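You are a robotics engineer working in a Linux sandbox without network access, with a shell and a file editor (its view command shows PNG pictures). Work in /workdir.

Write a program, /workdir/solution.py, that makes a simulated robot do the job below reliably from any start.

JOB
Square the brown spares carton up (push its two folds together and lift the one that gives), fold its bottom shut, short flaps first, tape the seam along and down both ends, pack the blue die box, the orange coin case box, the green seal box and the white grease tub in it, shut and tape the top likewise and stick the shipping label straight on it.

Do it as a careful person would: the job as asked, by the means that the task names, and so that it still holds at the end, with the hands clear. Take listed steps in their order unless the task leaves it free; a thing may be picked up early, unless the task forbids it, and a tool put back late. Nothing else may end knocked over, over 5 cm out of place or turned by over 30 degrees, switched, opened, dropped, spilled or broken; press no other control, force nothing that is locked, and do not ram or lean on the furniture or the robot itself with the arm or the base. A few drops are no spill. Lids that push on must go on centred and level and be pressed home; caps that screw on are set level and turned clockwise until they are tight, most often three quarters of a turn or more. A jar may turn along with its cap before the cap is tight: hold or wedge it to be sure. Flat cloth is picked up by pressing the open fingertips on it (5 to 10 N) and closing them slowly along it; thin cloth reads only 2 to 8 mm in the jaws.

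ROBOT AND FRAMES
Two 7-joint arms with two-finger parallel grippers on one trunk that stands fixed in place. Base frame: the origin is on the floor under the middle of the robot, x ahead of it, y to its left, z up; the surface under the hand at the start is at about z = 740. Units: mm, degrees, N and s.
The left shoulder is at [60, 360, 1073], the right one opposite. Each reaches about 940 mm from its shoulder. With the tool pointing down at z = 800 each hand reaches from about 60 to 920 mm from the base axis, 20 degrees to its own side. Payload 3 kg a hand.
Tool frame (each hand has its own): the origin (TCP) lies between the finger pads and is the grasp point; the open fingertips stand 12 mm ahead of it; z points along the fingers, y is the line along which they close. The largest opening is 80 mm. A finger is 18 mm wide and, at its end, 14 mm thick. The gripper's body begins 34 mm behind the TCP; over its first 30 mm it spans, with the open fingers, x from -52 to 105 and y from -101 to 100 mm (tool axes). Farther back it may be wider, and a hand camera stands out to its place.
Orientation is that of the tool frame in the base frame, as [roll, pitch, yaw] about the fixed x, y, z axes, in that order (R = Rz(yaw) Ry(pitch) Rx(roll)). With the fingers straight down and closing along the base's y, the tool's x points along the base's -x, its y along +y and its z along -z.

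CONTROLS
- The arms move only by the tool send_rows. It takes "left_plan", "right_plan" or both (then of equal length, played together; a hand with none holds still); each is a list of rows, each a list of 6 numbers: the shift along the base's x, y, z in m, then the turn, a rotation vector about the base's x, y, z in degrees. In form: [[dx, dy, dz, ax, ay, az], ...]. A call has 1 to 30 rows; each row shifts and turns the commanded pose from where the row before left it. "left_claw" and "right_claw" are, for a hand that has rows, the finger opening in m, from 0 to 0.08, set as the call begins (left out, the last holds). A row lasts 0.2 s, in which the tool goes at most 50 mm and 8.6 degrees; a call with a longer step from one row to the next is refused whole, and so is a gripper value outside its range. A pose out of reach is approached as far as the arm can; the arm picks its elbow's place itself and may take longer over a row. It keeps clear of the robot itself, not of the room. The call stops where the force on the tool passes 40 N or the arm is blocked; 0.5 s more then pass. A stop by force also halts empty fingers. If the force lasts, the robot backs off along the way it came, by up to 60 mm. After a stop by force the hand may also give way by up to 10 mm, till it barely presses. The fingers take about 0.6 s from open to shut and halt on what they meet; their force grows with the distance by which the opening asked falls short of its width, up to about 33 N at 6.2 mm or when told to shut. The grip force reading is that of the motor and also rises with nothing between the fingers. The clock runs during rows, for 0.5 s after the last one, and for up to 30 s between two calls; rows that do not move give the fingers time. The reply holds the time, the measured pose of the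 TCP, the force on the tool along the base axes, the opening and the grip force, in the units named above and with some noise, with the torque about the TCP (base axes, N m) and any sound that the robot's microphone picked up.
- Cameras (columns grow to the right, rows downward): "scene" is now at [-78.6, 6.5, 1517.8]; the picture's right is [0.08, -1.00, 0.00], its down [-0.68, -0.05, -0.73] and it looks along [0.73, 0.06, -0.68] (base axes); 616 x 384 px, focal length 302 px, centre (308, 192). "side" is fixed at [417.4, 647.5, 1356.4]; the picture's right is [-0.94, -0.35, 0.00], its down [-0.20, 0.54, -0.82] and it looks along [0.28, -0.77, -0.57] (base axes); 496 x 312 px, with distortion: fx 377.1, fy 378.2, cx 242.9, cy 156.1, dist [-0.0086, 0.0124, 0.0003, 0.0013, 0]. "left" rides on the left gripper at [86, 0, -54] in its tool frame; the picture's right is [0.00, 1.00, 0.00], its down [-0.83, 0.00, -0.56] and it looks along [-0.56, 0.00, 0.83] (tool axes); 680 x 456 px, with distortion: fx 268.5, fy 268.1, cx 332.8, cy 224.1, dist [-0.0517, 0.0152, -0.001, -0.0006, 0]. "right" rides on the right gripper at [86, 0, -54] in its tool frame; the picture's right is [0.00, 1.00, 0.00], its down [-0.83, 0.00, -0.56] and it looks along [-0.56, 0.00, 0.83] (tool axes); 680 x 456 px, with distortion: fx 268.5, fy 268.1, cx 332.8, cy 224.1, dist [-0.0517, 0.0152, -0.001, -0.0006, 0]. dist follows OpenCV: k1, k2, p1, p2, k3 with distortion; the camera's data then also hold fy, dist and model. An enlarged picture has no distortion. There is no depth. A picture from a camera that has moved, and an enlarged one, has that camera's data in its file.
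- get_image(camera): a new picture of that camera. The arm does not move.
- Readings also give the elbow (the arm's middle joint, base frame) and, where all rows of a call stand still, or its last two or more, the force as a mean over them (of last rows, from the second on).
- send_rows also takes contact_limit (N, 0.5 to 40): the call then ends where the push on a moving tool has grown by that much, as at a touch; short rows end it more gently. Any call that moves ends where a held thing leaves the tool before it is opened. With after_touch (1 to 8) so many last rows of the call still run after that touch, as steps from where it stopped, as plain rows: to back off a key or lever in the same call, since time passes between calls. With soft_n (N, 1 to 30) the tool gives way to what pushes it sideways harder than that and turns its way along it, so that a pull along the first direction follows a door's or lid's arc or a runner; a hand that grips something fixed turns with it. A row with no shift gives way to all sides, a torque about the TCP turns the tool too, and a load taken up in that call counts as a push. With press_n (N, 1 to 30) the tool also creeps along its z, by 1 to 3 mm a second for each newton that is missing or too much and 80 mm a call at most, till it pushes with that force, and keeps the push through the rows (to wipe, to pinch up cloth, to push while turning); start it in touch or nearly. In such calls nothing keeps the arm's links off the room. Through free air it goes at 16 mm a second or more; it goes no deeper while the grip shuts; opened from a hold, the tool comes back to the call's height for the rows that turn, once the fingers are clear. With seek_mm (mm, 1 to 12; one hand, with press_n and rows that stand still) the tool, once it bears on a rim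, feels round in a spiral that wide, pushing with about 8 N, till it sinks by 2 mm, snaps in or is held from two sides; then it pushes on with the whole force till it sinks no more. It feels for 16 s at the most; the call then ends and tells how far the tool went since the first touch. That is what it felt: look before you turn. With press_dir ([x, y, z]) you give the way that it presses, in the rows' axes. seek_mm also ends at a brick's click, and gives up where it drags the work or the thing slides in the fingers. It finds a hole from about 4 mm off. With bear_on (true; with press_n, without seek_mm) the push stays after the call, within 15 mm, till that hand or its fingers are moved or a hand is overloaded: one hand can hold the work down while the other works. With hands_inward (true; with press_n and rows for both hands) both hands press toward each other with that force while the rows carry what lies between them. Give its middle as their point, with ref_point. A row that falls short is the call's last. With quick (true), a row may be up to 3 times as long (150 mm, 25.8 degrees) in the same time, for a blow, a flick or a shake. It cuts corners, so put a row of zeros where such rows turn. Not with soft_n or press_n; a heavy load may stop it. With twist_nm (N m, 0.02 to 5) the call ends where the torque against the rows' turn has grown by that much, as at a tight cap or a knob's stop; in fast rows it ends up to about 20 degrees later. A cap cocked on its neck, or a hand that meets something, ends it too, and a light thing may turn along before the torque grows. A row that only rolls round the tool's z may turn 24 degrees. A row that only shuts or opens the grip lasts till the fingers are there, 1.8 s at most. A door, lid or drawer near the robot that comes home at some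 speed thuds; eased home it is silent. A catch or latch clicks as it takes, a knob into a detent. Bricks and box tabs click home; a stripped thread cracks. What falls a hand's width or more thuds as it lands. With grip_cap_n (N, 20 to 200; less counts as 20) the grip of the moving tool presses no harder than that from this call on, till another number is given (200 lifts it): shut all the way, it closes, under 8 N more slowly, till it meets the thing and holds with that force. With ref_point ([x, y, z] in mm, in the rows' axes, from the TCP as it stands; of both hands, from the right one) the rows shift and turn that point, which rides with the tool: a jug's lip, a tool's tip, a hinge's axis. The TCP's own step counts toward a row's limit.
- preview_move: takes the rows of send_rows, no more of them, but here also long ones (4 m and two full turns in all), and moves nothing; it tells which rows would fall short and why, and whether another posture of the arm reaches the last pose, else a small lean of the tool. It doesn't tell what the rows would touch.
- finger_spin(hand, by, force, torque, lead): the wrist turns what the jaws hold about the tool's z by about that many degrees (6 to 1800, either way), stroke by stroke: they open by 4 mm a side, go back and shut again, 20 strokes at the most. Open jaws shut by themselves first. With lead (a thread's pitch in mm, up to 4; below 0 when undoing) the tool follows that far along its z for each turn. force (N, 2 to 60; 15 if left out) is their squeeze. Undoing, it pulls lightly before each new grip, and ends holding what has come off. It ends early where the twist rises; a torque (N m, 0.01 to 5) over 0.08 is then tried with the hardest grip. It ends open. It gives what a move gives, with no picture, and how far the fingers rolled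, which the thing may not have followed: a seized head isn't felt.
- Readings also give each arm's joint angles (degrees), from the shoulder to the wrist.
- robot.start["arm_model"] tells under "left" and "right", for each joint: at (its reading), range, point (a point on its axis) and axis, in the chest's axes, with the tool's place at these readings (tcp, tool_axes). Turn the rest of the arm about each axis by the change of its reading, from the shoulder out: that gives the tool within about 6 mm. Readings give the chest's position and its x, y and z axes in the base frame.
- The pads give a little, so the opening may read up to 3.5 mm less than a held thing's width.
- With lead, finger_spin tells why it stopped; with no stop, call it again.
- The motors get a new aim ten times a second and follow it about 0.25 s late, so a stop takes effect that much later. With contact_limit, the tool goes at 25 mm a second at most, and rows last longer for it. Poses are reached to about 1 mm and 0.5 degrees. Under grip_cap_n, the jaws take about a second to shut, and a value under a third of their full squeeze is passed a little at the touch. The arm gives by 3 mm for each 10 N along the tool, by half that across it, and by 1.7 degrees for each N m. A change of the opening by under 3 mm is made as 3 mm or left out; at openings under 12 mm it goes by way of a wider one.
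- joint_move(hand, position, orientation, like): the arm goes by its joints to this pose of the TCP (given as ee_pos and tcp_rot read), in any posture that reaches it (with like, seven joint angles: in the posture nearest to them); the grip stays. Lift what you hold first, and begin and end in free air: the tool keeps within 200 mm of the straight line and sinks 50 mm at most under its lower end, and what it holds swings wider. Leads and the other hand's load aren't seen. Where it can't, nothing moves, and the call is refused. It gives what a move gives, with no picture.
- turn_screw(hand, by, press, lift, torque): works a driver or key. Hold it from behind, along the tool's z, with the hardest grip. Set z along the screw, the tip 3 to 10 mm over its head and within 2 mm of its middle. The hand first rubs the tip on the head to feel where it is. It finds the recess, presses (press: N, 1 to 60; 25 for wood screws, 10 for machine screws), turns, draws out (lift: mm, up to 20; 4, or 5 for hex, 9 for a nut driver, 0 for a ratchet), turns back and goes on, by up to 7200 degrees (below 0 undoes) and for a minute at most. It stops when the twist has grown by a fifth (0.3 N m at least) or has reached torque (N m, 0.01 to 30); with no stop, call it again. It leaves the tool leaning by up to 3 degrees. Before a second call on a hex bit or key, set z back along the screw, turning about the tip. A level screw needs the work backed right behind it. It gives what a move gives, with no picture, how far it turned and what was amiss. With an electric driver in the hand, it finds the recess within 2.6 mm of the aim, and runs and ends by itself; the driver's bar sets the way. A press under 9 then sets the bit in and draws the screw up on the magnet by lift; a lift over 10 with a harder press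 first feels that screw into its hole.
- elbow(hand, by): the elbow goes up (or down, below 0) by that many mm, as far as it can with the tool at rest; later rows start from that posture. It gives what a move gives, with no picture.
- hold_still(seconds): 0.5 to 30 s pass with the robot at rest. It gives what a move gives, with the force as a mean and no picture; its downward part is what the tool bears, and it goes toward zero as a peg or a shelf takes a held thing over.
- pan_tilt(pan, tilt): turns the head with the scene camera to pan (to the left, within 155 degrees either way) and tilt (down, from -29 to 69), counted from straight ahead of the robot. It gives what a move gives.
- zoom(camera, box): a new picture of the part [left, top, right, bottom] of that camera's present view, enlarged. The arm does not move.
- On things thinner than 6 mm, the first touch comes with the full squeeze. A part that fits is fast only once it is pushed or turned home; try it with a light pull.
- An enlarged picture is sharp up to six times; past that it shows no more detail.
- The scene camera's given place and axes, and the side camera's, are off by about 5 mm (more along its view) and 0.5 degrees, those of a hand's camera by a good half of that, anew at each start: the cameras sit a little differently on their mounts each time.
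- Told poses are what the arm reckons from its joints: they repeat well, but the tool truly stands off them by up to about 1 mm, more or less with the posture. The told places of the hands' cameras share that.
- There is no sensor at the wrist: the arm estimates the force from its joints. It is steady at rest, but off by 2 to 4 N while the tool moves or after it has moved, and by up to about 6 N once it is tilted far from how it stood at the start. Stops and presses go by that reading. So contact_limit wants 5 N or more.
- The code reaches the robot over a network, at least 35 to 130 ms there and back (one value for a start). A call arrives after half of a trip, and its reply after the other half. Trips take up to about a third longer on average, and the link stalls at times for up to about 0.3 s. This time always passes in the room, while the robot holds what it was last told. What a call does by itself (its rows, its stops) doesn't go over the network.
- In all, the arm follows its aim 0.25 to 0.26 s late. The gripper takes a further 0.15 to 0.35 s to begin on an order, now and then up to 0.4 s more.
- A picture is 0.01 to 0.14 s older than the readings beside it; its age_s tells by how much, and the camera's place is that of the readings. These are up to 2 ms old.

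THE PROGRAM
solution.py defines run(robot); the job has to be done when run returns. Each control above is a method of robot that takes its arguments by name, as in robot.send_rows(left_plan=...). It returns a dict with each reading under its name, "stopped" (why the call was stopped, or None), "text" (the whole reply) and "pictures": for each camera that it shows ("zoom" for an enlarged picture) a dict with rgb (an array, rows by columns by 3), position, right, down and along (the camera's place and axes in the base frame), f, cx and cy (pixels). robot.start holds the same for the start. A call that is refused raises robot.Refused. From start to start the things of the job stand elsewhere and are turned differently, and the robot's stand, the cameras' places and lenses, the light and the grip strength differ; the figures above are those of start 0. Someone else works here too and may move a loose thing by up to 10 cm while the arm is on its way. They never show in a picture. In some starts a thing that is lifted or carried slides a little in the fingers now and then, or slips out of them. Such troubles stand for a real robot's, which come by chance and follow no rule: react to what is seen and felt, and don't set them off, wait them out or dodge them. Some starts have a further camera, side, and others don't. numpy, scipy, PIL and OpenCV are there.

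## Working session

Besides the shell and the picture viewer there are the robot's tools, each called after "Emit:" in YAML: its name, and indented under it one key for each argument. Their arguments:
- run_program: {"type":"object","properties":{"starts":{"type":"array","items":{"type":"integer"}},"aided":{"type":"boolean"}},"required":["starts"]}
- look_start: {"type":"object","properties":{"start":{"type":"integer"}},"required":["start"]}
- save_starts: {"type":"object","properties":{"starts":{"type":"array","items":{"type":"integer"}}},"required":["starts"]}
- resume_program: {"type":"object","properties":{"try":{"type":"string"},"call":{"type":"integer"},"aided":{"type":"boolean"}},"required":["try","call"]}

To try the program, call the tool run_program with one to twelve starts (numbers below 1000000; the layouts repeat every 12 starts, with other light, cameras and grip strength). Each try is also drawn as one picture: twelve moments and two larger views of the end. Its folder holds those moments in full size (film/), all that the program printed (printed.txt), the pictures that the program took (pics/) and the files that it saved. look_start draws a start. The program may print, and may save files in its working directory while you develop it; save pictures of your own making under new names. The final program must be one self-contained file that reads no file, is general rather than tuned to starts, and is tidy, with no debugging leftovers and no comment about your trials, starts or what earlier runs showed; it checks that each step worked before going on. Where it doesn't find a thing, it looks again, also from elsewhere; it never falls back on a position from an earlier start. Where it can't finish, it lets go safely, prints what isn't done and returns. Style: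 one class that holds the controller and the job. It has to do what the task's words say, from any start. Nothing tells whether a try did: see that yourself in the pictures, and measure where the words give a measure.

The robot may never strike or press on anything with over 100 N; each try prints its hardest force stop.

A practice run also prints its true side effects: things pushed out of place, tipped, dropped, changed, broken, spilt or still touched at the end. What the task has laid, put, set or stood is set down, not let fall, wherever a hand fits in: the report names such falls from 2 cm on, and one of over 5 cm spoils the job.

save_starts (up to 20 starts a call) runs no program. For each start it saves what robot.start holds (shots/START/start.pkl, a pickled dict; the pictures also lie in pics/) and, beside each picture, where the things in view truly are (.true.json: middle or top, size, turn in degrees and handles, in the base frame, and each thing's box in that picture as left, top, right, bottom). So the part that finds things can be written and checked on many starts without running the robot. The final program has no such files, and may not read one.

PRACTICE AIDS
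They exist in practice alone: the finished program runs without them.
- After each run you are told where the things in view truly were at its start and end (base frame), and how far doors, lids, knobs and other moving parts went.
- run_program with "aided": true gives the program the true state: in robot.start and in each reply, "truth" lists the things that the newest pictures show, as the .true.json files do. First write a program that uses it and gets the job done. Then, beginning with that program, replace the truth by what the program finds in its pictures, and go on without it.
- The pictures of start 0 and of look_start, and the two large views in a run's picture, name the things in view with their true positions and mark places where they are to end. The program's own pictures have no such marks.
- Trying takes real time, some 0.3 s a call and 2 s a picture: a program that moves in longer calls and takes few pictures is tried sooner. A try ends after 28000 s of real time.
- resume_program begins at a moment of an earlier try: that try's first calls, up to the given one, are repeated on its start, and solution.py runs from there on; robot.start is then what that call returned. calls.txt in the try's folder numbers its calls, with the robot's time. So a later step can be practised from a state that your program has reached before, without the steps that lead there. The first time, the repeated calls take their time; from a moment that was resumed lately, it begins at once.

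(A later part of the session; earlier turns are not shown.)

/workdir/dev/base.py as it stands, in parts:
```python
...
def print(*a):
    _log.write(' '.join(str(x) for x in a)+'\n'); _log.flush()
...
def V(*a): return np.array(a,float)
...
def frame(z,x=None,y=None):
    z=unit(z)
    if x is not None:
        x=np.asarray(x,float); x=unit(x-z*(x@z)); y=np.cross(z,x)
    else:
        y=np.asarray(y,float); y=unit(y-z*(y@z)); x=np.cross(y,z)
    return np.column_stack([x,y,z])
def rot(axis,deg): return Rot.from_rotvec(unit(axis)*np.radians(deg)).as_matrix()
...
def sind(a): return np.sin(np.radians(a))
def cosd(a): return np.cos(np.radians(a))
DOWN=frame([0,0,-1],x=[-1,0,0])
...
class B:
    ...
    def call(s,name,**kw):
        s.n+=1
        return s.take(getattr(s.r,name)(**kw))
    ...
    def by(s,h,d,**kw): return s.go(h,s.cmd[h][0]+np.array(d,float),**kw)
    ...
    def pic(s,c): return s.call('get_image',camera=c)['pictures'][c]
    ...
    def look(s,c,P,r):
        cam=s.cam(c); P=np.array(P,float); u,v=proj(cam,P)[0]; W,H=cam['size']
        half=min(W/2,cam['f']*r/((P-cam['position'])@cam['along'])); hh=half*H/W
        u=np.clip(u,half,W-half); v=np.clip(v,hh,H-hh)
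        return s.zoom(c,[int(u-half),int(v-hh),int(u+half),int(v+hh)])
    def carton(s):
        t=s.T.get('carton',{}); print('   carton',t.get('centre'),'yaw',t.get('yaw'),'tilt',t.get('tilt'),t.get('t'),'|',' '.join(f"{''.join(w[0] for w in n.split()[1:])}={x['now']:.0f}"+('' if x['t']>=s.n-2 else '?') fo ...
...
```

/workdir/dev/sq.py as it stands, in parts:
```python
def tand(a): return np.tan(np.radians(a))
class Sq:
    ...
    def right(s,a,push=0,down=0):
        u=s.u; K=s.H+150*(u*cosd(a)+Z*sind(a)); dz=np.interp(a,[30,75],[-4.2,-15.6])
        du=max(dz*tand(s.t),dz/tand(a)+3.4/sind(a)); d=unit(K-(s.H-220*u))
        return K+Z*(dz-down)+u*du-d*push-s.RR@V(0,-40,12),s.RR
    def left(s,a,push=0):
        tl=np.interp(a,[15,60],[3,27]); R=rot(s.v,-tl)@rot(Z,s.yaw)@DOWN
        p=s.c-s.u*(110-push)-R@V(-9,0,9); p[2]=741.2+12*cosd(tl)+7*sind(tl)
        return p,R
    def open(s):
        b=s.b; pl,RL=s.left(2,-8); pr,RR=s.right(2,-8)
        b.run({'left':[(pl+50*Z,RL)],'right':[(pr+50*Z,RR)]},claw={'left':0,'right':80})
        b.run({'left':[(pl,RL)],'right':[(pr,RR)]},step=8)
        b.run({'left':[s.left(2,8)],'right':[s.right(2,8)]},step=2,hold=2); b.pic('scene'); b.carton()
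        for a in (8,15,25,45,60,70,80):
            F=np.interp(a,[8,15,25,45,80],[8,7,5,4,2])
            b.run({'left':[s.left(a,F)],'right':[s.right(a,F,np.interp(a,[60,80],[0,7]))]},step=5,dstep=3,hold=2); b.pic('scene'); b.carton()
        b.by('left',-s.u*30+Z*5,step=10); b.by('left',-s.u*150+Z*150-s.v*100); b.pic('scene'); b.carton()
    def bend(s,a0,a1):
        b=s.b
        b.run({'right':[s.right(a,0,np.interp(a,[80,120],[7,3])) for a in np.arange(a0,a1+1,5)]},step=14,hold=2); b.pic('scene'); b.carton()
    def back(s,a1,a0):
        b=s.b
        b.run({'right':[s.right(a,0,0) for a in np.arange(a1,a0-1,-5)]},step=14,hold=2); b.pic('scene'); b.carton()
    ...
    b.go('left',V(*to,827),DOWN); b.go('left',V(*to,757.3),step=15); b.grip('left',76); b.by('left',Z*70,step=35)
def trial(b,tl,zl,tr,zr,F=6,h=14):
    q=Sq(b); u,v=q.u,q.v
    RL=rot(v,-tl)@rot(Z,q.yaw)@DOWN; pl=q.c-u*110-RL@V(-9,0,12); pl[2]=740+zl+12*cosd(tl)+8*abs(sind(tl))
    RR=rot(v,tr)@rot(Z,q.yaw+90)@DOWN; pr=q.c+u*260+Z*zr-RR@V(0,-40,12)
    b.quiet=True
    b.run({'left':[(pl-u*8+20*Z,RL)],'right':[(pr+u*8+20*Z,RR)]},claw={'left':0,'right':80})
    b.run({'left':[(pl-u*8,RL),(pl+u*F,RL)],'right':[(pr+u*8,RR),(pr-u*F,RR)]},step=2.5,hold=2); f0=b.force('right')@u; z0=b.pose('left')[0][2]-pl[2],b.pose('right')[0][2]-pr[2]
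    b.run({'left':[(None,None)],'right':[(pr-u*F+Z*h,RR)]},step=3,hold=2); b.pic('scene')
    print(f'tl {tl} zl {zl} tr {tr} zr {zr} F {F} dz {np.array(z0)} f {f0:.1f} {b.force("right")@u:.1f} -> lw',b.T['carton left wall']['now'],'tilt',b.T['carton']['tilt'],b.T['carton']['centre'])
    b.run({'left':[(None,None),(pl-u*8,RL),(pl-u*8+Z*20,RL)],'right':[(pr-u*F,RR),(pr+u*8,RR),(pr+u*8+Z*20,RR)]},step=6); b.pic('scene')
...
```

```bash
cd /workdir/dev; python3 - <<'E'
s=open('sq.py').read()
s=s[:s.index('def trial(')]
s=s.replace("dz=np.interp(a,[30,75],[-4.2,-15.6])","dz=np.interp(a,[25,75],[2,-15.6])")
s=s.replace("du=max(dz*tand(s.t),dz/tand(a)+3.4/sind(a))","du=0 if dz>=0 else max(dz*tand(s.t),min(3.4,dz/tand(a)+3.4/sind(a)) if a<90 else dz/tand(a)+3.4/sind(a))")
s=s.replace("[15,60],[3,27]","[15,60],[2.5,27]").replace("p[2]=741.2+12*cosd(tl)+7*sind(tl)","p[2]=740.8+12*cosd(tl)+8*sind(tl)")
s=s.replace("[8,7,5,4,2]","[8,7,5,3,2]").replace("b.run({'left':[(pl,RL)],'right':[(pr,RR)]},step=8)","b.run({'left':[(pl+10*Z,RL)],'right':[(pr+10*Z,RR)]},step=10); b.run({'left':[(pl,RL)],'right':[(pr,RR)]},step=2.5)")
open('sq.py','w').write(s)
E
cat > e1.py <<'E'
def run(robot):
    b=B(robot); b.pic('scene'); q=Sq(b); q.open()
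    q.bend(80,100); q.bend(100,120); b.look('scene',q.c+Z*50,300); q.back(120,55)
    q.bend(55,135); q.back(135,60)
    q.bend(60,150); b.look('scene',q.c+Z*50,300); q.back(150,70)
    b.by('right',q.u*30+Z*40); b.pic('scene'); b.carton(); b.call('hold_still',seconds=20); b.look('scene',q.c+Z*50,300); b.carton()
E
./mk sq.py e1.py
```

```text
(no output)
```

Emit:
resume_program:
  try: "016_start0"
  call: 30
  aided: true

```text
start 0: the program ran to its end; ended at 128 s after 43 calls; force stops 1, the hardest at 41 N; side effects: none; picture: runs/020_start0/film.png
truly, at the start (base frame, mm): brown spares carton middle [731.0, -161.0, 742.0], turned -105.0 degrees; blue die box middle [618.0, 131.0, 760.0], turned -73.0 degrees; brown spares carton inside top [688.0, -149.0, 818.0], turned -105.0 degrees; orange coin case box middle [624.0, 32.0, 757.0], turned -41.0 degrees; green seal box middle [724.0, 100.0, 752.0], turned -23.0 degrees; white grease tub middle [645.0, 223.0, 759.0], turned 169.0 degrees; shipping label middle [839.0, 260.0, 815.0], turned -95.0 degrees; brown spares carton back bottom flap middle [607.0, -283.0, 751.0], turned to 0.0 degrees (shut 90.0, open 0.0); brown spares carton back wall middle [693.0, -306.0, 751.0], turned to 178.0 degrees (shut 90.0, open 0.0); brown spares carton right bottom flap middle [602.0, -318.0, 744.0], turned to -0.0 degrees (shut 90.0, open 0.0); brown spares carton front bottom flap middle [645.0, -138.0, 742.0], turned to 0.0 degrees (shut 90.0, open 0.0); brown spares carton left bottom flap middle [658.0, -105.0, 748.0], turned to 0.0 degrees (shut 90.0, open 0.0); brown spares carton left wall middle [740.0, -127.0, 748.0], turned to 2.0 degrees (shut 90.0, open 0.0); brown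 spares carton back top flap middle [779.0, -328.0, 751.0], turned to 0.0 degrees (shut 90.0, open 0.0); brown spares carton front top flap middle [817.0, -183.0, 742.0], turned to 0.0 degrees (shut 90.0, open 0.0); brown spares carton left top flap middle [822.0, -148.0, 748.0], turned to 0.0 degrees (shut 90.0, open 0.0)
truly, at the end (base frame, mm): brown spares carton middle [677.0, -196.0, 742.0], turned -88.0 degrees; blue die box middle [619.0, 419.0, 760.0], turned 0.0 degrees; brown spares carton inside top [632.0, -198.0, 818.0], turned -88.0 degrees; orange coin case box middle [719.0, 419.0, 757.0], turned 0.0 degrees; green seal box middle [819.0, 419.0, 752.0], turned -1.0 degrees; white grease tub middle [645.0, 223.0, 759.0], turned 169.0 degrees; shipping label middle [904.0, 316.0, 815.0], turned -169.0 degrees; brown spares carton back wall middle [681.0, -336.0, 800.0], turned to 158.7 degrees (shut 90.0, open 0.0); brown spares carton left wall middle [676.0, -156.0, 773.0], turned to 21.3 degrees (shut 90.0, open 0.0); brown spares carton back top flap middle [770.0, -333.0, 800.0], turned to -0.0 degrees (shut 90.0, open 0.0); brown spares carton back bottom flap middle [592.0, -339.0, 800.0], turned to -0.0 degrees (shut 90.0, open 0.0); brown spares carton left top flap middle [761.0, -153.0, 773.0], turned to -0.1 degrees (shut 90.0, open 0.0); brown spares carton left bottom flap middle [591.0, -158.0, 773.0], turned to -0.1 degrees (shut 90.0, open 0.0); brown spares carton right bottom flap middle [597.0, -379.0, 769.0], turned to -0.0 degrees (shut 90.0, open 0.0); brown spares carton front top flap middle [766.0, -194.0, 742.0], turned to 0.3 degrees (shut 90.0, open 0.0); brown spares carton front bottom flap middle [588.0, -199.0, 742.0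], turned to 0.1 degrees (shut 90.0, open 0.0)
truly, parts that move: brown spares carton back bottom flap turns from 90 (shut) to 0 (open) degrees: 0 at the start, 0 to 0 on the way, -0 at the end; brown spares carton back wall turns from 90 (shut) to 0 (open) degrees: 178 at the start, 100.3 to 178 on the way, 158.7 at the end; brown spares carton right bottom flap turns from 90 (shut) to 0 (open) degrees: -0 at the start, -0 to -0 on the way, -0 at the end; brown spares carton front bottom flap turns from 90 (shut) to 0 (open) degrees: 0 at the start, 0 to 0.1 on the way, 0.1 at the end; brown spares carton left bottom flap turns from 90 (shut) to 0 (open) degrees: 0 at the start, -0.1 to 0 on the way, -0.1 at the end; brown spares carton left wall turns from 90 (shut) to 0 (open) degrees: 2 at the start, 2 to 79.7 on the way, 21.3 at the end; brown spares carton back top flap turns from 90 (shut) to 0 (open) degrees: 0 at the start, 0 to 0 on the way, -0 at the end; brown spares carton front top flap turns from 90 (shut) to 0 (open) degrees: 0 at the start, 0 to 0.3 on the way, 0.3 at the end
```

```bash
cd /workdir/dev; ./pr | sed 's/bbf.*bw=/bw=/'
```

```text
#2 l [681.9  -3.3 803.4] e[-0.1 -0.7  0.3] a0.1 F[0.  1.8 2.2] w0.0 r [ 682.5 -361.7  822.2] e[0.5 0.3 0.1] a0.5 F[1.4 2.3 0.1] w80.0
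#3 l [682.7  -3.9 764.4] e[ 0.7 -1.3  1.3] a0.2 F[1.  0.5 2.1] w0.0 r [ 682.5 -362.4  781.7] e[ 0.5 -0.4 -0.4] a0.5 F[-0.2  0.7  2.2] w80.0
#4 l [682.4  -3.7 753.8] e[ 0.4 -1.1  0.7] a0.2 F[-1.   0.4  3.4] w0.0 r [ 682.5 -361.6  771.7] e[ 0.5  0.4 -0.4] a0.6 F[0.4 1.1 2.5] w80.0
#5 l [684.6 -11.5 753.8] e[2.6 7.1 0.7] a0.6 F[-1.8 16.9  6. ] w0.0 r [ 683.6 -354.2  773. ] e[ 1.6 -8.2  1.2] a0.8 F[ -0.1 -16.1   1.2] w80.0
   carton [684.0, -131.0, 742.0] yaw -90.0 tilt 0 6 | bw=177 lw=3
#7 l [684.7 -11.5 753.7] e[2.7 7.1 0.6] a0.6 F[-1.5 16.8  5.8] w0.0 r [ 682.9 -352.7  788.3] e[ 0.9 -8.1  1.2] a0.8 F[  0.1 -14.4   1.1] w80.0
   carton [684.0, -131.0, 742.0] yaw -90.0 tilt 0 8 | bw=171 lw=9
#9 l [684.6 -11.3 753.6] e[2.6 6.3 0.5] a0.5 F[-1.  15.7  5.2] w0.0 r [ 683.3 -348.9  806.1] e[ 1.3 -6.9  1.3] a0.8 F[  0.4 -13.3   1. ] w80.0
   carton [684.0, -131.0, 742.0] yaw -90.0 tilt 0 10 | bw=164 lw=16
#11 l [683.4 -10.5 753.1] e[ 1.4  4.3 -0.7] a0.5 F[-1.2 12.2 -0.3] w0.0 r [ 683.5 -339.9  831.6] e[ 1.5 -4.8  2.4] a0.8 F[ 0.  -9.3  2.6] w80.0
   carton [683.0, -132.0, 742.0] yaw -90.0 tilt 0 12 | bw=154 lw=26
#13 l [683.   -7.2 754. ] e[ 1.   4.4 -0.7] a0.3 F[ 0.2 10.6  0.5] w0.0 r [ 683.6 -311.4  869.7] e[ 1.6 -4.3  4.9] a1.0 F[ 0.  -9.3  6.8] w80.0
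   carton [683.0, -130.0, 744.0] yaw -90.0 tilt 1 14 | bw=135 lw=45
#15 l [683.6  -6.1 754.9] e[ 1.6  4.4 -0.2] a0.3 F[-2.6 10.8  2.9] w0.0 r [ 683.9 -280.3  892.1] e[ 1.9 -5.6  8.8] a1.6 F[ -2.7 -10.2  14.8] w80.0
   carton [683.0, -130.0, 745.0] yaw -90.0 tilt 2 16 | bw=119 lw=61 rw=61
#17 l [682.8  -5.7 755. ] e[ 0.8  4.5 -0.1] a0.4 F[-2.4  9.5  3.1] w0.0 r [ 685.1 -258.6  902.3] e[ 3.1 -6.7 15. ] a2.3 F[ -3.9 -11.6  25.4] w80.0
   carton [683.0, -130.0, 745.0] yaw -90.0 tilt 2 18 | bw=110 lw=70 rw=70
#19 l [682.9  -5.4 754.9] e[ 0.9  4.5 -0.2] a0.4 F[-1.5 11.   1.6] w0.0 r [ 685.4 -234.9  909.2] e[ 3.4 -5.8 20.4] a3.1 F[ -5.3 -10.4  35.9] w80.0
   carton [683.0, -130.0, 745.0] yaw -90.0 tilt 2 20 | bw=100 lw=80 rw=80
#21 l [682.1  19.2 761.7] e[ 0.1 -0.9  1.6] a0.3 F[0.1 1.2 2.7] w0.0
   !! ['stopped in row 2 (right hand): the force on the tool passed its limit at 41 N (the readings are from after the stop); the commanded pose is now the measured one']
#22 l [678.2  25.8 766.4] e[0. 0. 0.] a0.0 F[1.  1.4 3. ] w0.0
   carton [677.0, -193.0, 742.0] yaw -88.0 tilt 0 23 | bw=159 lw=21 rw=21
#24 r [ 686.1 -189.9  912.1] e[ 4.1 -5.7 20.3] a3.0 F[-0.3  2.  -0.3] w80.0
   carton [677.0, -196.0, 742.0] yaw -88.0 tilt 0 25 | bw=159 lw=21 rw=21?
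#26 r [ 685.9 -147.1  896.6] e[ 3.9 -5.1 20.6] a3.0 F[ 0.2  2.1 -0.4] w80.0
   carton [677.0, -196.0, 742.0] yaw -88.0 tilt 0 27 | bw=159 lw=21 rw=21?
#29 r [ 685.8 -293.5  899.4] e[ 3.8 -5.2 20.4] a3.0 F[ 0.2  0.5 -0.2] w80.0
   carton [677.0, -196.0, 742.0] yaw -88.0 tilt 0 30 | bw=159 lw=21 rw=21?
#31 r [ 685.8 -123.3  872.5] e[ 3.8 -4.9 20.3] a3.0 F[0.2 0.7 0.4] w80.0
   carton [677.0, -196.0, 742.0] yaw -88.0 tilt 0 32 | bw=159 lw=21 rw=21?
#33 r [ 685.8 -282.8  904.9] e[ 3.8 -5.7 20.6] a3.0 F[ 1.8  2.5 -1.2] w80.0
   carton [677.0, -196.0, 742.0] yaw -88.0 tilt 0 34 | bw=159 lw=21 rw=21?
#35 r [ 686.2 -113.6  841.5] e[ 4.2 -5.6 20.4] a3.0 F[-0.3  3.3  0. ] w80.0
   carton [677.0, -196.0, 742.0] yaw -88.0 tilt 0 36 | bw=159 lw=21 rw=21?
#38 r [ 685.9 -259.6  912.4] e[ 3.9 -5.6 20.6] a3.0 F[ 0.8  2.6 -0.3] w80.0
   carton [677.0, -196.0, 742.0] yaw -88.0 tilt 0 39 | bw=159 lw=21 rw=21?
#40 r [ 685.9 -289.9  952.5] e[ 3.9 -5.9 20.7] a3.0 F[0.  2.8 0.7] w80.0
   carton [677.0, -196.0, 742.0] yaw -88.0 tilt 0 41 | bw=159 lw=21 rw=21?
   carton [677.0, -196.0, 742.0] yaw -88.0 tilt 0 43 | bw=159 lw=21 rw=21?
```

```bash
cd /workdir/dev; python3 - <<'E'
s=open('sq.py').read()
s=s.replace("dz=np.interp(a,[25,75],[2,-15.6])","dz=np.interp(a,[90,130],[2,5])")
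s=s.replace("np.interp(a,[60,80],[0,7])","np.interp(a,[45,80],[0,6])").replace("np.interp(a,[80,120],[7,3])","np.interp(a,[80,120],[6,4])")
open('sq.py','w').write(s)
E
./mk sq.py e1.py
```

```text
(no output)
```

Emit:
resume_program:
  try: "016_start0"
  call: 30
  aided: true

```text
start 0: the program ran to its end; ended at 129 s after 43 calls; force stops 0; side effects: none; picture: runs/021_start0/film.png
truly, at the start (base frame, mm): brown spares carton middle [731.0, -161.0, 742.0], turned -105.0 degrees; blue die box middle [618.0, 131.0, 760.0], turned -73.0 degrees; brown spares carton inside top [688.0, -149.0, 818.0], turned -105.0 degrees; orange coin case box middle [624.0, 32.0, 757.0], turned -41.0 degrees; green seal box middle [724.0, 100.0, 752.0], turned -23.0 degrees; white grease tub middle [645.0, 223.0, 759.0], turned 169.0 degrees; shipping label middle [839.0, 260.0, 815.0], turned -95.0 degrees; brown spares carton back bottom flap middle [607.0, -283.0, 751.0], turned to 0.0 degrees (shut 90.0, open 0.0); brown spares carton back wall middle [693.0, -306.0, 751.0], turned to 178.0 degrees (shut 90.0, open 0.0); brown spares carton right bottom flap middle [602.0, -318.0, 744.0], turned to -0.0 degrees (shut 90.0, open 0.0); brown spares carton front bottom flap middle [645.0, -138.0, 742.0], turned to 0.0 degrees (shut 90.0, open 0.0); brown spares carton left bottom flap middle [658.0, -105.0, 748.0], turned to 0.0 degrees (shut 90.0, open 0.0); brown spares carton left wall middle [740.0, -127.0, 748.0], turned to 2.0 degrees (shut 90.0, open 0.0); brown spares carton back top flap middle [779.0, -328.0, 751.0], turned to 0.0 degrees (shut 90.0, open 0.0); brown spares carton front top flap middle [817.0, -183.0, 742.0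], turned to 0.0 degrees (shut 90.0, open 0.0); brown spares carton left top flap middle [822.0, -148.0, 748.0], turned to 0.0 degrees (shut 90.0, open 0.0)
truly, at the end (base frame, mm): brown spares carton middle [679.0, -65.0, 742.0], turned -89.0 degrees; blue die box middle [619.0, 419.0, 760.0], turned 0.0 degrees; brown spares carton inside top [634.0, -65.0, 818.0], turned -89.0 degrees; orange coin case box middle [719.0, 419.0, 757.0], turned 0.0 degrees; green seal box middle [819.0, 419.0, 752.0], turned -1.0 degrees; white grease tub middle [645.0, 223.0, 759.0], turned 169.0 degrees; shipping label middle [904.0, 316.0, 815.0], turned -169.0 degrees; brown spares carton back wall middle [680.0, -198.0, 813.0], turned to 153.2 degrees (shut 90.0, open 0.0); brown spares carton right wall middle [681.0, -242.0, 776.0], turned to 26.8 degrees (shut 90.0, open 0.0); brown spares carton back top flap middle [769.0, -197.0, 813.0], turned to 0.0 degrees (shut 90.0, open 0.0); brown spares carton back bottom flap middle [591.0, -199.0, 813.0], turned to 0.0 degrees (shut 90.0, open 0.0); brown spares carton right top flap middle [766.0, -241.0, 776.0], turned to -0.0 degrees (shut 90.0, open 0.0); brown spares carton right bottom flap middle [596.0, -243.0, 776.0], turned to -0.0 degrees (shut 90.0, open 0.0); brown spares carton left bottom flap middle [593.0, -22.0, 779.0], turned to 0.0 degrees (shut 90.0, open 0.0); brown spares carton left wall middle [678.0, -21.0, 779.0], turned to 26.8 degrees (shut 90.0, open 0.0); brown spares carton front bottom flap middle [590.0, -66.0, 742.0], turned to 0.1 degrees (shut 90.0, open 0.0)
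truly, parts that move: brown spares carton back bottom flap turns from 90 (shut) to 0 (open) degrees: 0 at the start, 0 to 0 on the way, 0 at the end; brown spares carton back wall turns from 90 (shut) to 0 (open) degrees: 178 at the start, 97.6 to 178 on the way, 153.2 at the end; brown spares carton right bottom flap turns from 90 (shut) to 0 (open) degrees: -0 at the start, -0 to -0 on the way, -0 at the end; brown spares carton front bottom flap turns from 90 (shut) to 0 (open) degrees: 0 at the start, 0 to 0.1 on the way, 0.1 at the end; brown spares carton left bottom flap turns from 90 (shut) to 0 (open) degrees: 0 at the start, 0 to 0 on the way, 0 at the end; brown spares carton left wall turns from 90 (shut) to 0 (open) degrees: 2 at the start, 2 to 82.4 on the way, 26.8 at the end; brown spares carton back top flap turns from 90 (shut) to 0 (open) degrees: 0 at the start, 0 to 0 on the way, 0 at the end; brown spares carton front top flap turns from 90 (shut) to 0 (open) degrees: 0 at the start, 0 to 0.1 on the way, 0.1 at the end
```

```bash
cd /workdir/dev; ./pr | sed 's/bbf.*bw=/bw=/' | tail -n +11
```

```text
   carton [683.0, -132.0, 742.0] yaw -90.0 tilt 0 12 | bw=154 lw=26
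#13 l [682.4  -9.1 754. ] e[ 0.4  2.5 -0.7] a0.1 F[0.4 6.7 0.8] w0.0 r [ 683.  -310.2  874.3] e[ 1.  -2.9  2.4] a0.5 F[ 0.8 -5.1  2.7] w80.0
   carton [682.0, -133.0, 743.0] yaw -90.0 tilt 1 14 | bw=133 lw=47
#15 l [683.   -8.4 754.3] e[ 1.   2.1 -0.8] a0.1 F[-1.6  4.6  3. ] w0.0 r [ 683.1 -279.3  895.6] e[ 1.1 -2.6  2.6] a0.5 F[ 0.3 -3.5  4.1] w80.0
   carton [683.0, -133.0, 745.0] yaw -90.0 tilt 2 16 | bw=118 lw=62 rw=62
#17 l [682.9  -8.4 754.3] e[ 0.9  1.8 -0.8] a0.0 F[-1.6  4.5  2.6] w0.0 r [ 683.5 -255.5  906.4] e[ 1.5 -2.1  4.1] a0.5 F[-0.3 -3.2  6. ] w80.0
   carton [683.0, -133.0, 745.0] yaw -90.0 tilt 2 18 | bw=107 lw=73 rw=73
#19 l [683.9  -7.  754.9] e[ 1.9  2.9 -0.2] a0.9 F[-0.9 10.8  2.5] w0.0 r [ 683.7 -232.   912.3] e[ 1.7 -3.6  4.9] a0.9 F[ 0.1 -6.2  9.5] w80.0
   carton [683.0, -133.0, 745.0] yaw -90.0 tilt 2 20 | bw=98 lw=82 rw=82
#21 l [682.4  19.3 760.8] e[ 0.4 -0.8  0.7] a0.3 F[-0.9 -1.1  2.9] w0.0
#22 l [582.  168.4 910.2] e[ 0.  -1.7  0.1] a0.1 F[-0.5  0.8  3.3] w0.0
   carton [679.0, -67.0, 742.0] yaw -89.0 tilt 0 23 | bw=149 lw=31 rw=32
#24 r [ 682.4 -177.9  910. ] e[ 0.4  0.1 -0.2] a0.4 F[ 0.8  0.9 -0.3] w80.0
   carton [679.0, -67.0, 742.0] yaw -89.0 tilt 0 25 | bw=149 lw=31 rw=32?
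#26 r [ 682.5 -128.5  895. ] e[0.5 0.6 0.1] a0.4 F[-0.7  1.3  1.9] w80.0
   carton [679.0, -67.0, 742.0] yaw -89.0 tilt 0 27 | bw=149 lw=31 rw=32?
#29 r [ 682.7 -289.6  889.8] e[0.7 0.5 0.2] a0.4 F[-0.5  2.7  1.3] w80.0
   carton [679.0, -67.0, 742.0] yaw -89.0 tilt 0 30 | bw=149 lw=31 rw=32?
#31 r [682.1 -97.5 872.1] e[0.1 0.5 0.3] a0.4 F[0.2 0.5 0.7] w80.0
   carton [679.0, -67.0, 742.0] yaw -89.0 tilt 0 32 | bw=149 lw=31 rw=32?
#33 r [ 682.6 -279.1  896.4] e[ 0.6 -0.  -0.2] a0.4 F[-0.6  2.   1.1] w80.0
   carton [679.0, -67.0, 742.0] yaw -89.0 tilt 0 34 | bw=149 lw=31 rw=32?
#35 r [682.3 -74.5 841.1] e[ 0.3 -0.3  0.4] a0.4 F[1.8 1.5 2.4] w80.0
   carton [679.0, -65.0, 742.0] yaw -89.0 tilt 0 36 | bw=153 lw=27 rw=32?
#38 r [ 682.2 -255.1  908.2] e[0.2 0.3 0.5] a0.4 F[-0.4  2.8  0.6] w80.0
   carton [679.0, -65.0, 742.0] yaw -89.0 tilt 0 39 | bw=153 lw=27 rw=32?
#40 r [ 682.3 -284.8  947.7] e[0.3 0.6 0. ] a0.5 F[-0.9  2.5  1. ] w80.0
   carton [679.0, -65.0, 742.0] yaw -89.0 tilt 0 41 | bw=153 lw=27 rw=32?
   carton [679.0, -65.0, 742.0] yaw -89.0 tilt 0 43 | bw=153 lw=27 rw=32?
```

```bash
cd /workdir/dev; python3 - <<'E'
s=open('sq.py').read()
s=s.replace("p=s.c-s.u*(110-push)","p=s.c-s.u*(110-push+max(0,75*(1/tand(77)-1/tand(a))))")
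s=s.replace("(8,15,25,45,60,70,80)","(8,15,25,45,60,70,80,90,100)").replace("np.interp(a,[45,80],[0,6])","np.interp(a,[45,90],[0,6])").replace("np.interp(a,[80,120],[6,4])","np.interp(a,[100,130],[6,4])")
open('sq.py','w').write(s)
E
cat > e1.py <<'E'
def run(robot):
    b=B(robot); b.pic('scene'); q=Sq(b); q.open()
    q.bend(100,120); q.bend(120,135); q.bend(135,150); b.look('scene',q.c+Z*50,300); q.bend(150,160); q.bend(160,170); q.back(170,130); q.back(130,110); q.back(110,90); q.back(90,70)
    b.by('right',q.u*30+Z*40); b.pic('scene'); b.carton(); b.call('hold_still',seconds=20); b.look('scene',q.c+Z*50,300); b.carton()
E
./mk sq.py e1.py
```

```text
(no output)
```

Emit:
resume_program:
  try: "016_start0"
  call: 30
  aided: true

```text
start 0: the program ran to its end; ended at 123 s after 50 calls; force stops 4, the hardest at 59 N; side effects: none; picture: runs/022_start0/film.png
truly, at the start (base frame, mm): brown spares carton middle [731.0, -161.0, 742.0], turned -105.0 degrees; blue die box middle [618.0, 131.0, 760.0], turned -73.0 degrees; brown spares carton inside top [688.0, -149.0, 818.0], turned -105.0 degrees; orange coin case box middle [624.0, 32.0, 757.0], turned -41.0 degrees; green seal box middle [724.0, 100.0, 752.0], turned -23.0 degrees; white grease tub middle [645.0, 223.0, 759.0], turned 169.0 degrees; shipping label middle [839.0, 260.0, 815.0], turned -95.0 degrees; brown spares carton back bottom flap middle [607.0, -283.0, 751.0], turned to 0.0 degrees (shut 90.0, open 0.0); brown spares carton back wall middle [693.0, -306.0, 751.0], turned to 178.0 degrees (shut 90.0, open 0.0); brown spares carton right bottom flap middle [602.0, -318.0, 744.0], turned to -0.0 degrees (shut 90.0, open 0.0); brown spares carton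 front bottom flap middle [645.0, -138.0, 742.0], turned to 0.0 degrees (shut 90.0, open 0.0); brown spares carton left bottom flap middle [658.0, -105.0, 748.0], turned to 0.0 degrees (shut 90.0, open 0.0); brown spares carton left wall middle [740.0, -127.0, 748.0], turned to 2.0 degrees (shut 90.0, open 0.0); brown spares carton back top flap middle [779.0, -328.0, 751.0], turned to 0.0 degrees (shut 90.0, open 0.0); brown spares carton front top flap middle [817.0, -183.0, 742.0], turned to 0.0 degrees (shut 90.0, open 0.0); brown spares carton left top flap middle [822.0, -148.0, 748.0], turned to 0.0 degrees (shut 90.0, open 0.0)
truly, at the end (base frame, mm): brown spares carton middle [678.0, -127.0, 742.0], turned -91.0 degrees; blue die box middle [619.0, 419.0, 760.0], turned 0.0 degrees; orange coin case box middle [719.0, 419.0, 757.0], turned 0.0 degrees; green seal box middle [819.0, 419.0, 752.0], turned -1.0 degrees; white grease tub middle [645.0, 223.0, 759.0], turned 169.0 degrees; shipping label middle [904.0, 316.0, 815.0], turned -169.0 degrees; brown spares carton right wall middle [676.0, -238.0, 819.0], turned to 90.2 degrees (shut 90.0, open 0.0); brown spares carton right top flap middle [761.0, -240.0, 819.0], turned to -0.0 degrees (shut 90.0, open 0.0); brown spares carton right bottom flap middle [591.0, -237.0, 819.0], turned to -0.0 degrees (shut 90.0, open 0.0); brown spares carton back wall middle [678.0, -126.0, 895.0], turned to 89.8 degrees (shut 90.0, open 0.0); brown spares carton back top flap middle [767.0, -127.0, 895.0], turned to 0.0 degrees (shut 90.0, open 0.0); brown spares carton back bottom flap middle [589.0, -124.0, 895.0], turned to 0.0 degrees (shut 90.0, open 0.0); brown spares carton left bottom flap middle [595.0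, -13.0, 819.0], turned to 0.0 degrees (shut 90.0, open 0.0); brown spares carton left wall middle [680.0, -15.0, 819.0], turned to 90.2 degrees (shut 90.0, open 0.0); brown spares carton front top flap middle [766.0, -128.0, 742.0], turned to 0.2 degrees (shut 90.0, open 0.0); brown spares carton front bottom flap middle [589.0, -125.0, 742.0], turned to 0.1 degrees (shut 90.0, open 0.0)
truly, parts that move: brown spares carton back bottom flap turns from 90 (shut) to 0 (open) degrees: 0 at the start, 0 to 0 on the way, 0 at the end; brown spares carton back wall turns from 90 (shut) to 0 (open) degrees: 178 at the start, 45 to 178 on the way, 89.8 at the end; brown spares carton right bottom flap turns from 90 (shut) to 0 (open) degrees: -0 at the start, -0 to -0 on the way, -0 at the end; brown spares carton front bottom flap turns from 90 (shut) to 0 (open) degrees: 0 at the start, 0 to 0.1 on the way, 0.1 at the end; brown spares carton left bottom flap turns from 90 (shut) to 0 (open) degrees: 0 at the start, 0 to 0 on the way, 0 at the end; brown spares carton left wall turns from 90 (shut) to 0 (open) degrees: 2 at the start, 2 to 135 on the way, 90.2 at the end; brown spares carton back top flap turns from 90 (shut) to 0 (open) degrees: 0 at the start, 0 to 0 on the way, 0 at the end; brown spares carton front top flap turns from 90 (shut) to 0 (open) degrees: 0 at the start, 0 to 0.2 on the way, 0.2 at the end
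```

```bash
cd /workdir/dev; ./pr | sed 's/bbf.*bw=/bw=/' | tail -n +18
```

```text
#19 l [682.8  -5.7 755.2] e[0.8 0.1 0.1] a0.5 F[-0.7  6.9  1.8] w0.0 r [ 683.4 -230.7  912.7] e[ 1.4 -2.3  4. ] a0.8 F[ 1.3 -4.3  8.2] w80.0
   carton [683.0, -133.0, 745.0] yaw -90.0 tilt 2 20 | bw=97 lw=83 rw=83
#21 l [682.9   7.1 756.1] e[ 0.9 -0.3  1. ] a0.5 F[-0.4  3.3  2.2] w0.0 r [ 683.7 -203.6  915. ] e[ 1.7 -1.2  5.4] a0.9 F[ 0.  -2.9 10.4] w80.0
   carton [683.0, -133.0, 745.0] yaw -90.0 tilt 2 22 | bw=87 lw=93 rw=93
#23 l [682.3  19.8 755.6] e[ 0.3 -0.8  0.5] a0.4 F[-0.8  2.8  0.6] w0.0 r [ 683.4 -176.9  912.9] e[ 1.4 -0.4  4.9] a0.7 F[ 0.4 -0.5  9. ] w80.0
   carton [682.0, -134.0, 746.0] yaw -90.0 tilt 2 24 | bw=76 lw=104 rw=104
#25 l [681.3  49.1 760.7] e[-0.7 -1.5  0.6] a0.2 F[-0.3  1.8  2.2] w0.0
#26 l [581.6 199.3 909.8] e[-0.4 -1.3 -0.3] a0.3 F[-1.   0.5  2.1] w0.0
   carton [682.0, -134.0, 742.0] yaw -90.0 tilt 0 27 | bw=78 lw=102 rw=104?
#28 r [ 682.6 -128.9  895.1] e[0.6 0.2 0.9] a0.3 F[-1.4 -0.3  3.5] w79.8
   carton [682.0, -134.0, 742.0] yaw -90.0 tilt 0 29 | bw=58 lw=122 rw=122
#30 r [683.1 -98.6 873.7] e[ 1.1 -0.6  1.9] a0.4 F[-0.3 -0.8  5.6] w80.0
   carton [682.0, -131.0, 742.0] yaw -90.0 tilt 0 31 | bw=45 lw=135 rw=135
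   !! ['stopped in row 5 (right hand): the force on the tool passed its limit at 51 N (the readings are from after the stop); the commanded pose is now the measured one']
#32 r [688.1 -85.6 872.3] e[0. 0. 0.] a0.0 F[0.8 0.4 3.6] w80.0
   carton [684.0, -119.0, 742.0] yaw -90.0 tilt 0 33 | bw=45 lw=135 rw=135
   !! ['stopped in row 4 (right hand): the force on the tool passed its limit at 54 N (the readings are from after the stop); the commanded pose is now the measured one']
#35 r [690.1 -83.5 872.5] e[0. 0. 0.] a0.0 F[-1.   2.2  5.6] w79.8
   carton [684.0, -116.0, 742.0] yaw -90.0 tilt 0 36 | bw=45 lw=135 rw=135
   !! ['stopped in row 4 (right hand): the force on the tool passed its limit at 51 N (the readings are from after the stop); the commanded pose is now the measured one']
#37 r [692.1 -80.  872.2] e[0. 0. 0.] a0.0 F[-0.7  1.5  5.9] w79.8
   carton [685.0, -113.0, 742.0] yaw -90.0 tilt 0 38 | bw=45 lw=135 rw=135
   !! ['stopped in row 3 (right hand): the force on the tool passed its limit at 59 N (the readings are from after the stop); the commanded pose is now the measured one']
#39 r [694.4 -78.3 871. ] e[0. 0. 0.] a0.0 F[-2.3  2.   8. ] w79.8
   carton [686.0, -112.0, 742.0] yaw -90.0 tilt 0 40 | bw=45 lw=135 rw=135
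#41 r [ 681.7 -153.6  908.8] e[-0.3 -0.8 -0.4] a1.0 F[1.2 1.9 1.7] w80.0
   carton [678.0, -127.0, 742.0] yaw -91.0 tilt 0 42 | bw=71 lw=109 rw=109
#43 r [ 682.1 -204.6  916.3] e[ 0.1 -0.5 -0.4] a1.1 F[-0.7  1.7  1.5] w80.0
   carton [678.0, -127.0, 742.0] yaw -91.0 tilt 0 44 | bw=90 lw=90 rw=90
#45 r [ 682.  -256.5  907. ] e[ 0.  -1.1 -0.7] a1.1 F[-0.1  3.7  0.5] w80.0
   carton [678.0, -127.0, 742.0] yaw -91.0 tilt 0 46 | bw=90 lw=90 rw=90
#47 r [ 681.6 -286.1  947. ] e[-0.4 -0.7 -0.7] a1.1 F[1.7 2.6 1.2] w80.0
   carton [678.0, -127.0, 742.0] yaw -91.0 tilt 0 48 | bw=90 lw=90 rw=90
   carton [678.0, -127.0, 742.0] yaw -91.0 tilt 0 50 | bw=90 lw=90 rw=90
```

```bash
cd /workdir/dev; tail -3 ../runs/022_start0/calls.txt | cut -c1-200; cat > turn.py <<'E'
def quarter(b,c,u,hh,hd,dv,zc,to,s=15,w=44):
    """c: centre of the body's bounding box on the table; hh half height, hd half depth"""
    v=np.cross(Z,u); C=c+Z*hh; G=c+v*dv+Z*zc; H={}
    for h,k in (('left',-1),('right',1)):
        R=frame(-k*u*cosd(s)+v*sind(s),x=-v); H[h]=(G+k*u*113.4-R@V(8,0,12),R,k)
    b.run({h:[(p+k*u*40+Z*120,rot(u,0)@R),(p+k*u*25,R)] for h,(p,R,k) in H.items()},claw={'left':w,'right':w}); print(b.last['left_joint angles'],b.last['right_joint angles'])
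    b.run({h:[(p-k*u*5,R)] for h,(p,R,k) in H.items()},step=4,hold=2)
    path={h:[] for h in H}; C1=V(*to,740+hd)
    for a in (0,10,20,30,45,60,70,80,90):
        Q=rot(-u,a); M=C+(C1-C)*a/90; M[2]=740+hh*cosd(a)+hd*sind(a)+12
        for h,(p,R,k) in H.items(): path[h].append((M+Q@(p-k*u*5-C),Q@R))
    b.run(path,step=15,dstep=5); print(b.last['left_joint angles'],b.last['right_joint angles'])
    b.run({h:[(b.cmd[h][0]-Z*13,None)] for h in H},step=3,hold=2); b.pic('scene'); b.carton()
    b.run({h:[(b.cmd[h][0]+H[h][2]*u*12,None)] for h in H},step=4)
    b.run({h:[(b.cmd[h][0]+H[h][2]*u*60+Z*30,None),(b.cmd[h][0]+H[h][2]*u*80+Z*200,DOWN)] for h in H}); b.pic('scene'); b.carton()
E
cat > e1.py <<'E'
def run(robot):
    b=B(robot); b.pic('scene'); t=b.T['carton']; c=V(*t['centre'][:2],740); yaw=t['yaw']; u=V(cosd(yaw),sind(yaw),0)
    b.run({'left':[(V(640,130,1000),DOWN)],'right':[(V(640,-380,1000),DOWN)]})
    quarter(b,c,u,78.4,125.5,0,110,(670,-110)); b.look('scene',V(670,-110,900),250)
    for n,x in b.T.items():
        if 'carton' in n: print(n,x['centre'] if 'centre' in x else x)
E
./mk turn.py e1.py
```

```text
78 102.5 s get_image
79 123.0 s hold_still
80 123.1 s zoom
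```

Emit:
resume_program:
  try: "022_start0"
  call: 78
  aided: true

```text
start 0: the program ran to its end; ended at 123 s after 11 calls; force stops 4, the hardest at 59 N; side effects: none; picture: runs/023_start0/film.png
truly, at the start (base frame, mm): brown spares carton middle [731.0, -161.0, 742.0], turned -105.0 degrees; blue die box middle [618.0, 131.0, 760.0], turned -73.0 degrees; brown spares carton inside top [688.0, -149.0, 818.0], turned -105.0 degrees; orange coin case box middle [624.0, 32.0, 757.0], turned -41.0 degrees; green seal box middle [724.0, 100.0, 752.0], turned -23.0 degrees; white grease tub middle [645.0, 223.0, 759.0], turned 169.0 degrees; shipping label middle [839.0, 260.0, 815.0], turned -95.0 degrees; brown spares carton back bottom flap middle [607.0, -283.0, 751.0], turned to 0.0 degrees (shut 90.0, open 0.0); brown spares carton back wall middle [693.0, -306.0, 751.0], turned to 178.0 degrees (shut 90.0, open 0.0); brown spares carton right bottom flap middle [602.0, -318.0, 744.0], turned to -0.0 degrees (shut 90.0, open 0.0); brown spares carton front bottom flap middle [645.0, -138.0, 742.0], turned to 0.0 degrees (shut 90.0, open 0.0); brown spares carton left bottom flap middle [658.0, -105.0, 748.0], turned to 0.0 degrees (shut 90.0, open 0.0); brown spares carton left wall middle [740.0, -127.0, 748.0], turned to 2.0 degrees (shut 90.0, open 0.0); brown spares carton back top flap middle [779.0, -328.0, 751.0], turned to 0.0 degrees (shut 90.0, open 0.0); brown spares carton front top flap middle [817.0, -183.0, 742.0], turned to 0.0 degrees (shut 90.0, open 0.0); brown spares carton left top flap middle [822.0, -148.0, 748.0], turned to 0.0 degrees (shut 90.0, open 0.0)
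truly, at the end (base frame, mm): brown spares carton middle [593.0, -109.0, 866.0], turned -91.0 degrees; blue die box middle [619.0, 419.0, 760.0], turned 0.0 degrees; brown spares carton inside top [670.0, -109.0, 911.0], turned -91.0 degrees; orange coin case box middle [719.0, 419.0, 757.0], turned 0.0 degrees; green seal box middle [819.0, 419.0, 752.0], turned -1.0 degrees; white grease tub middle [645.0, 223.0, 759.0], turned 169.0 degrees; shipping label middle [904.0, 316.0, 815.0], turned -169.0 degrees; brown spares carton right bottom flap middle [669.0, -222.0, 951.0], turned to -0.0 degrees (shut 90.0, open 0.0); brown spares carton left bottom flap middle [671.0, 2.0, 951.0], turned to 0.0 degrees (shut 90.0, open 0.0); brown spares carton right wall middle [669.0, -222.0, 866.0], turned to 89.5 degrees (shut 90.0, open 0.0); brown spares carton left wall middle [671.0, 2.0, 866.0], turned to 89.5 degrees (shut 90.0, open 0.0); brown spares carton back bottom flap middle [747.0, -111.0, 955.0], turned to 0.0 degrees (shut 90.0, open 0.0); brown spares carton front bottom flap middle [594.0, -109.0, 955.0], turned to 0.1 degrees (shut 90.0, open 0.0); brown spares carton back wall middle [747.0, -111.0, 866.0], turned to 90.5 degrees (shut 90.0, open 0.0); brown spares carton right top flap middle [669.0, -222.0, 782.0], turned to -0.0 degrees (shut 90.0, open 0.0); brown spares carton left top flap middle [671.0, 2.0, 782.0], turned to 0.0 degrees (shut 90.0, open 0.0)
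truly, parts that move: brown spares carton back bottom flap turns from 90 (shut) to 0 (open) degrees: 0 at the start, 0 to 0 on the way, 0 at the end; brown spares carton back wall turns from 90 (shut) to 0 (open) degrees: 178 at the start, 45 to 178 on the way, 90.5 at the end; brown spares carton right bottom flap turns from 90 (shut) to 0 (open) degrees: -0 at the start, -0 to -0 on the way, -0 at the end; brown spares carton front bottom flap turns from 90 (shut) to 0 (open) degrees: 0 at the start, 0 to 0.1 on the way, 0.1 at the end; brown spares carton left bottom flap turns from 90 (shut) to 0 (open) degrees: 0 at the start, 0 to 0 on the way, 0 at the end; brown spares carton left wall turns from 90 (shut) to 0 (open) degrees: 2 at the start, 2 to 135 on the way, 89.5 at the end; brown spares carton back top flap turns from 90 (shut) to 0 (open) degrees: 0 at the start, 0 to 0.1 on the way, -0 at the end; brown spares carton front top flap turns from 90 (shut) to 0 (open) degrees: 0 at the start, 0 to 0.4 on the way, 0.4 at the end
```

```bash
cd /workdir/dev; ./pr
```

```text
#2 l [ 640.3  130.9 1000.1] e[0.3 0.9 0.1] a0.2 F[0.9 1.7 2.3] w0.0 r [ 639.7 -379.6 1000.3] e[-0.3  0.4  0.3] a0.4 F[ 0.9  2.5 -0.8] w80.0
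#3 l [686.   25.5 849.7] e[ 0.7  0.5 -0.3] a0.2 F[1.9 1.6 4.3] w44.4 r [ 679.3 -278.3  849.4] e[-0.7  0.8 -0.6] a0.2 F[0.3 3.4 2.8] w44.1
[-36.0, 80.9, 65.3, 101.0, 64.7, 29.2, -63.3] [-29.2, 48.7, 20.0, 106.5, 83.6, 76.6, -62.9]
#4 l [687.1   1.1 850.7] e[2.3 6.1 0.7] a0.3 F[ 0.2 10.   1.7] w44.4 r [ 681.1 -254.3  850.1] e[ 0.6 -5.2  0.1] a0.3 F[ 0.  -8.1  2.7] w44.1
#5 l [705.7  17.4 872.9] e[2.  5.9 0. ] a0.2 F[-0.1  9.5  3. ] w44.4 r [ 700.7 -238.2  873.5] e[ 1.2 -5.6  0.6] a0.2 F[ 1.  -6.6  4.1] w44.1
[-17.8, 59.5, 44.2, 91.3, 57.7, 45.9, 49.8] [-17.9, 45.5, 14.8, 97.2, 68.5, 74.1, 41.1]
#6 l [706.2  17.9 860.2] e[2.5 6.4 0.3] a0.2 F[ 0.8 10.   3.9] w44.4 r [ 700.9 -237.7  861.7] e[ 1.4 -5.1  1.8] a0.1 F[ 0.7 -5.7  8.4] w44.1
   carton [595.0, -108.0, 867.0] yaw -91.0 tilt 90 7 | bbf=0 fbf=0 lbf=0 rbf=-0 btf=0 ftf=0 ltf=0 bw=90 lw=90 rw=90
#8 l [705.3  24.2 860.3] e[1.4 0.7 0.4] a0.1 F[0.  0.1 3.7] w44.4 r [ 699.6 -244.7  860.4] e[ 0.3 -0.1  0.5] a0.1 F[-0.3  3.3  3.8] w44.1
#9 l [ 705.7  104.2 1060.6] e[0.4 0.7 0.7] a0.1 F[ 0.   0.1 -1.1] w44.4 r [ 698.5 -323.7 1059.4] e[ 0.6  0.9 -0.5] a0.2 F[-0.3  1.3 -0.3] w44.1
   carton [593.0, -109.0, 866.0] yaw -91.0 tilt 90 10 | bbf=0 fbf=0 lbf=0 rbf=-0 btf=-0 ftf=0 ltf=0 bw=90 lw=90 rw=90?
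carton [593.0, -109.0, 866.0]
carton right wall [669.0, -222.0, 866.0]
carton right bottom flap [669.0, -222.0, 951.0]
carton back wall [747.0, -111.0, 866.0]
carton back top flap [747.0, -111.0, 778.0]
carton back bottom flap [747.0, -111.0, 955.0]
carton left bottom flap [671.0, 2.0, 951.0]
carton left wall [671.0, 2.0, 866.0]
carton front top flap [594.0, -109.0, 778.0]
carton front bottom flap [594.0, -109.0, 955.0]
carton left top flap [671.0, 2.0, 782.0]
carton inside {'name': 'brown spares carton inside', 'top': [671.0, -110.0, 911.0], 'size': [208.0, 138.0], 'yaw': -91.0, 't': 6}
carton right top flap [669.0, -222.0, 782.0]
```

```bash
cd /workdir/dev; cat > flap.py <<'E'
def tipat(R,sgn,P,n,w=80):
    """TCP so that the finger on the sgn side of y touches the plane through P with normal n"""
    cs=[R@V(0,sgn*(w/2+e),13) for e in (0,14)]; m=R@V(0,sgn*(w/2+7),13)
    return P-m+n*(m@n-min(c@n for c in cs))
def shorts(b,c,u,zh,betas,tilt=25,show=True):
    v=np.cross(Z,u)
    def at(k,be,back=0):
        i=-k*u; R=frame(i*sind(tilt)-Z*cosd(tilt),x=-v); d=i*sind(be)+Z*cosd(be); n=-i*cosd(be)+Z*sind(be)
        P=V(c[0],c[1],zh)+k*u*110+d*np.interp(be,[0,90,135],[52,45,34])+n*(3.4+back)
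        return tipat(R,-k*(-1) if False else k,P,n),R
    H=(('left',-1),('right',1))
    b.run({h:[(at(k,0,20)[0]+Z*60,at(k,0)[1]),at(k,0,20)] for h,k in H},claw={'left':80,'right':80})
    a0=0
    for a1 in betas:
        b.run({h:[at(k,be) for be in np.linspace(a0,a1,int(abs(a1-a0)/10)+2)] for h,k in H},step=6,hold=2); a0=a1
        if show: b.pic('scene'); b.carton()
    b.run({h:[(b.cmd[h][0]+Z*40+k*u*10,None),(b.cmd[h][0]+Z*120+k*u*80,None)] for h,k in H},step=20); b.pic('scene'); b.carton()
def where(b):
    t=b.T['carton']; u=V(cosd(t['yaw']),sind(t['yaw']),0); return V(*t['centre'][:2],740)+np.cross(Z,u)*76.7,u
E
cat > e1.py <<'E'
def run(robot):
    b=B(robot); b.pic('scene'); c,u=where(b)
    shorts(b,c,u,913.5,(30,60,90,30,110,135,142,80)); b.look('scene',c+Z*170,220); b.pic('side')
E
./mk flap.py e1.py; tail -1 ../runs/023_start0/calls.txt
```

```text
89 123.3 s zoom
```

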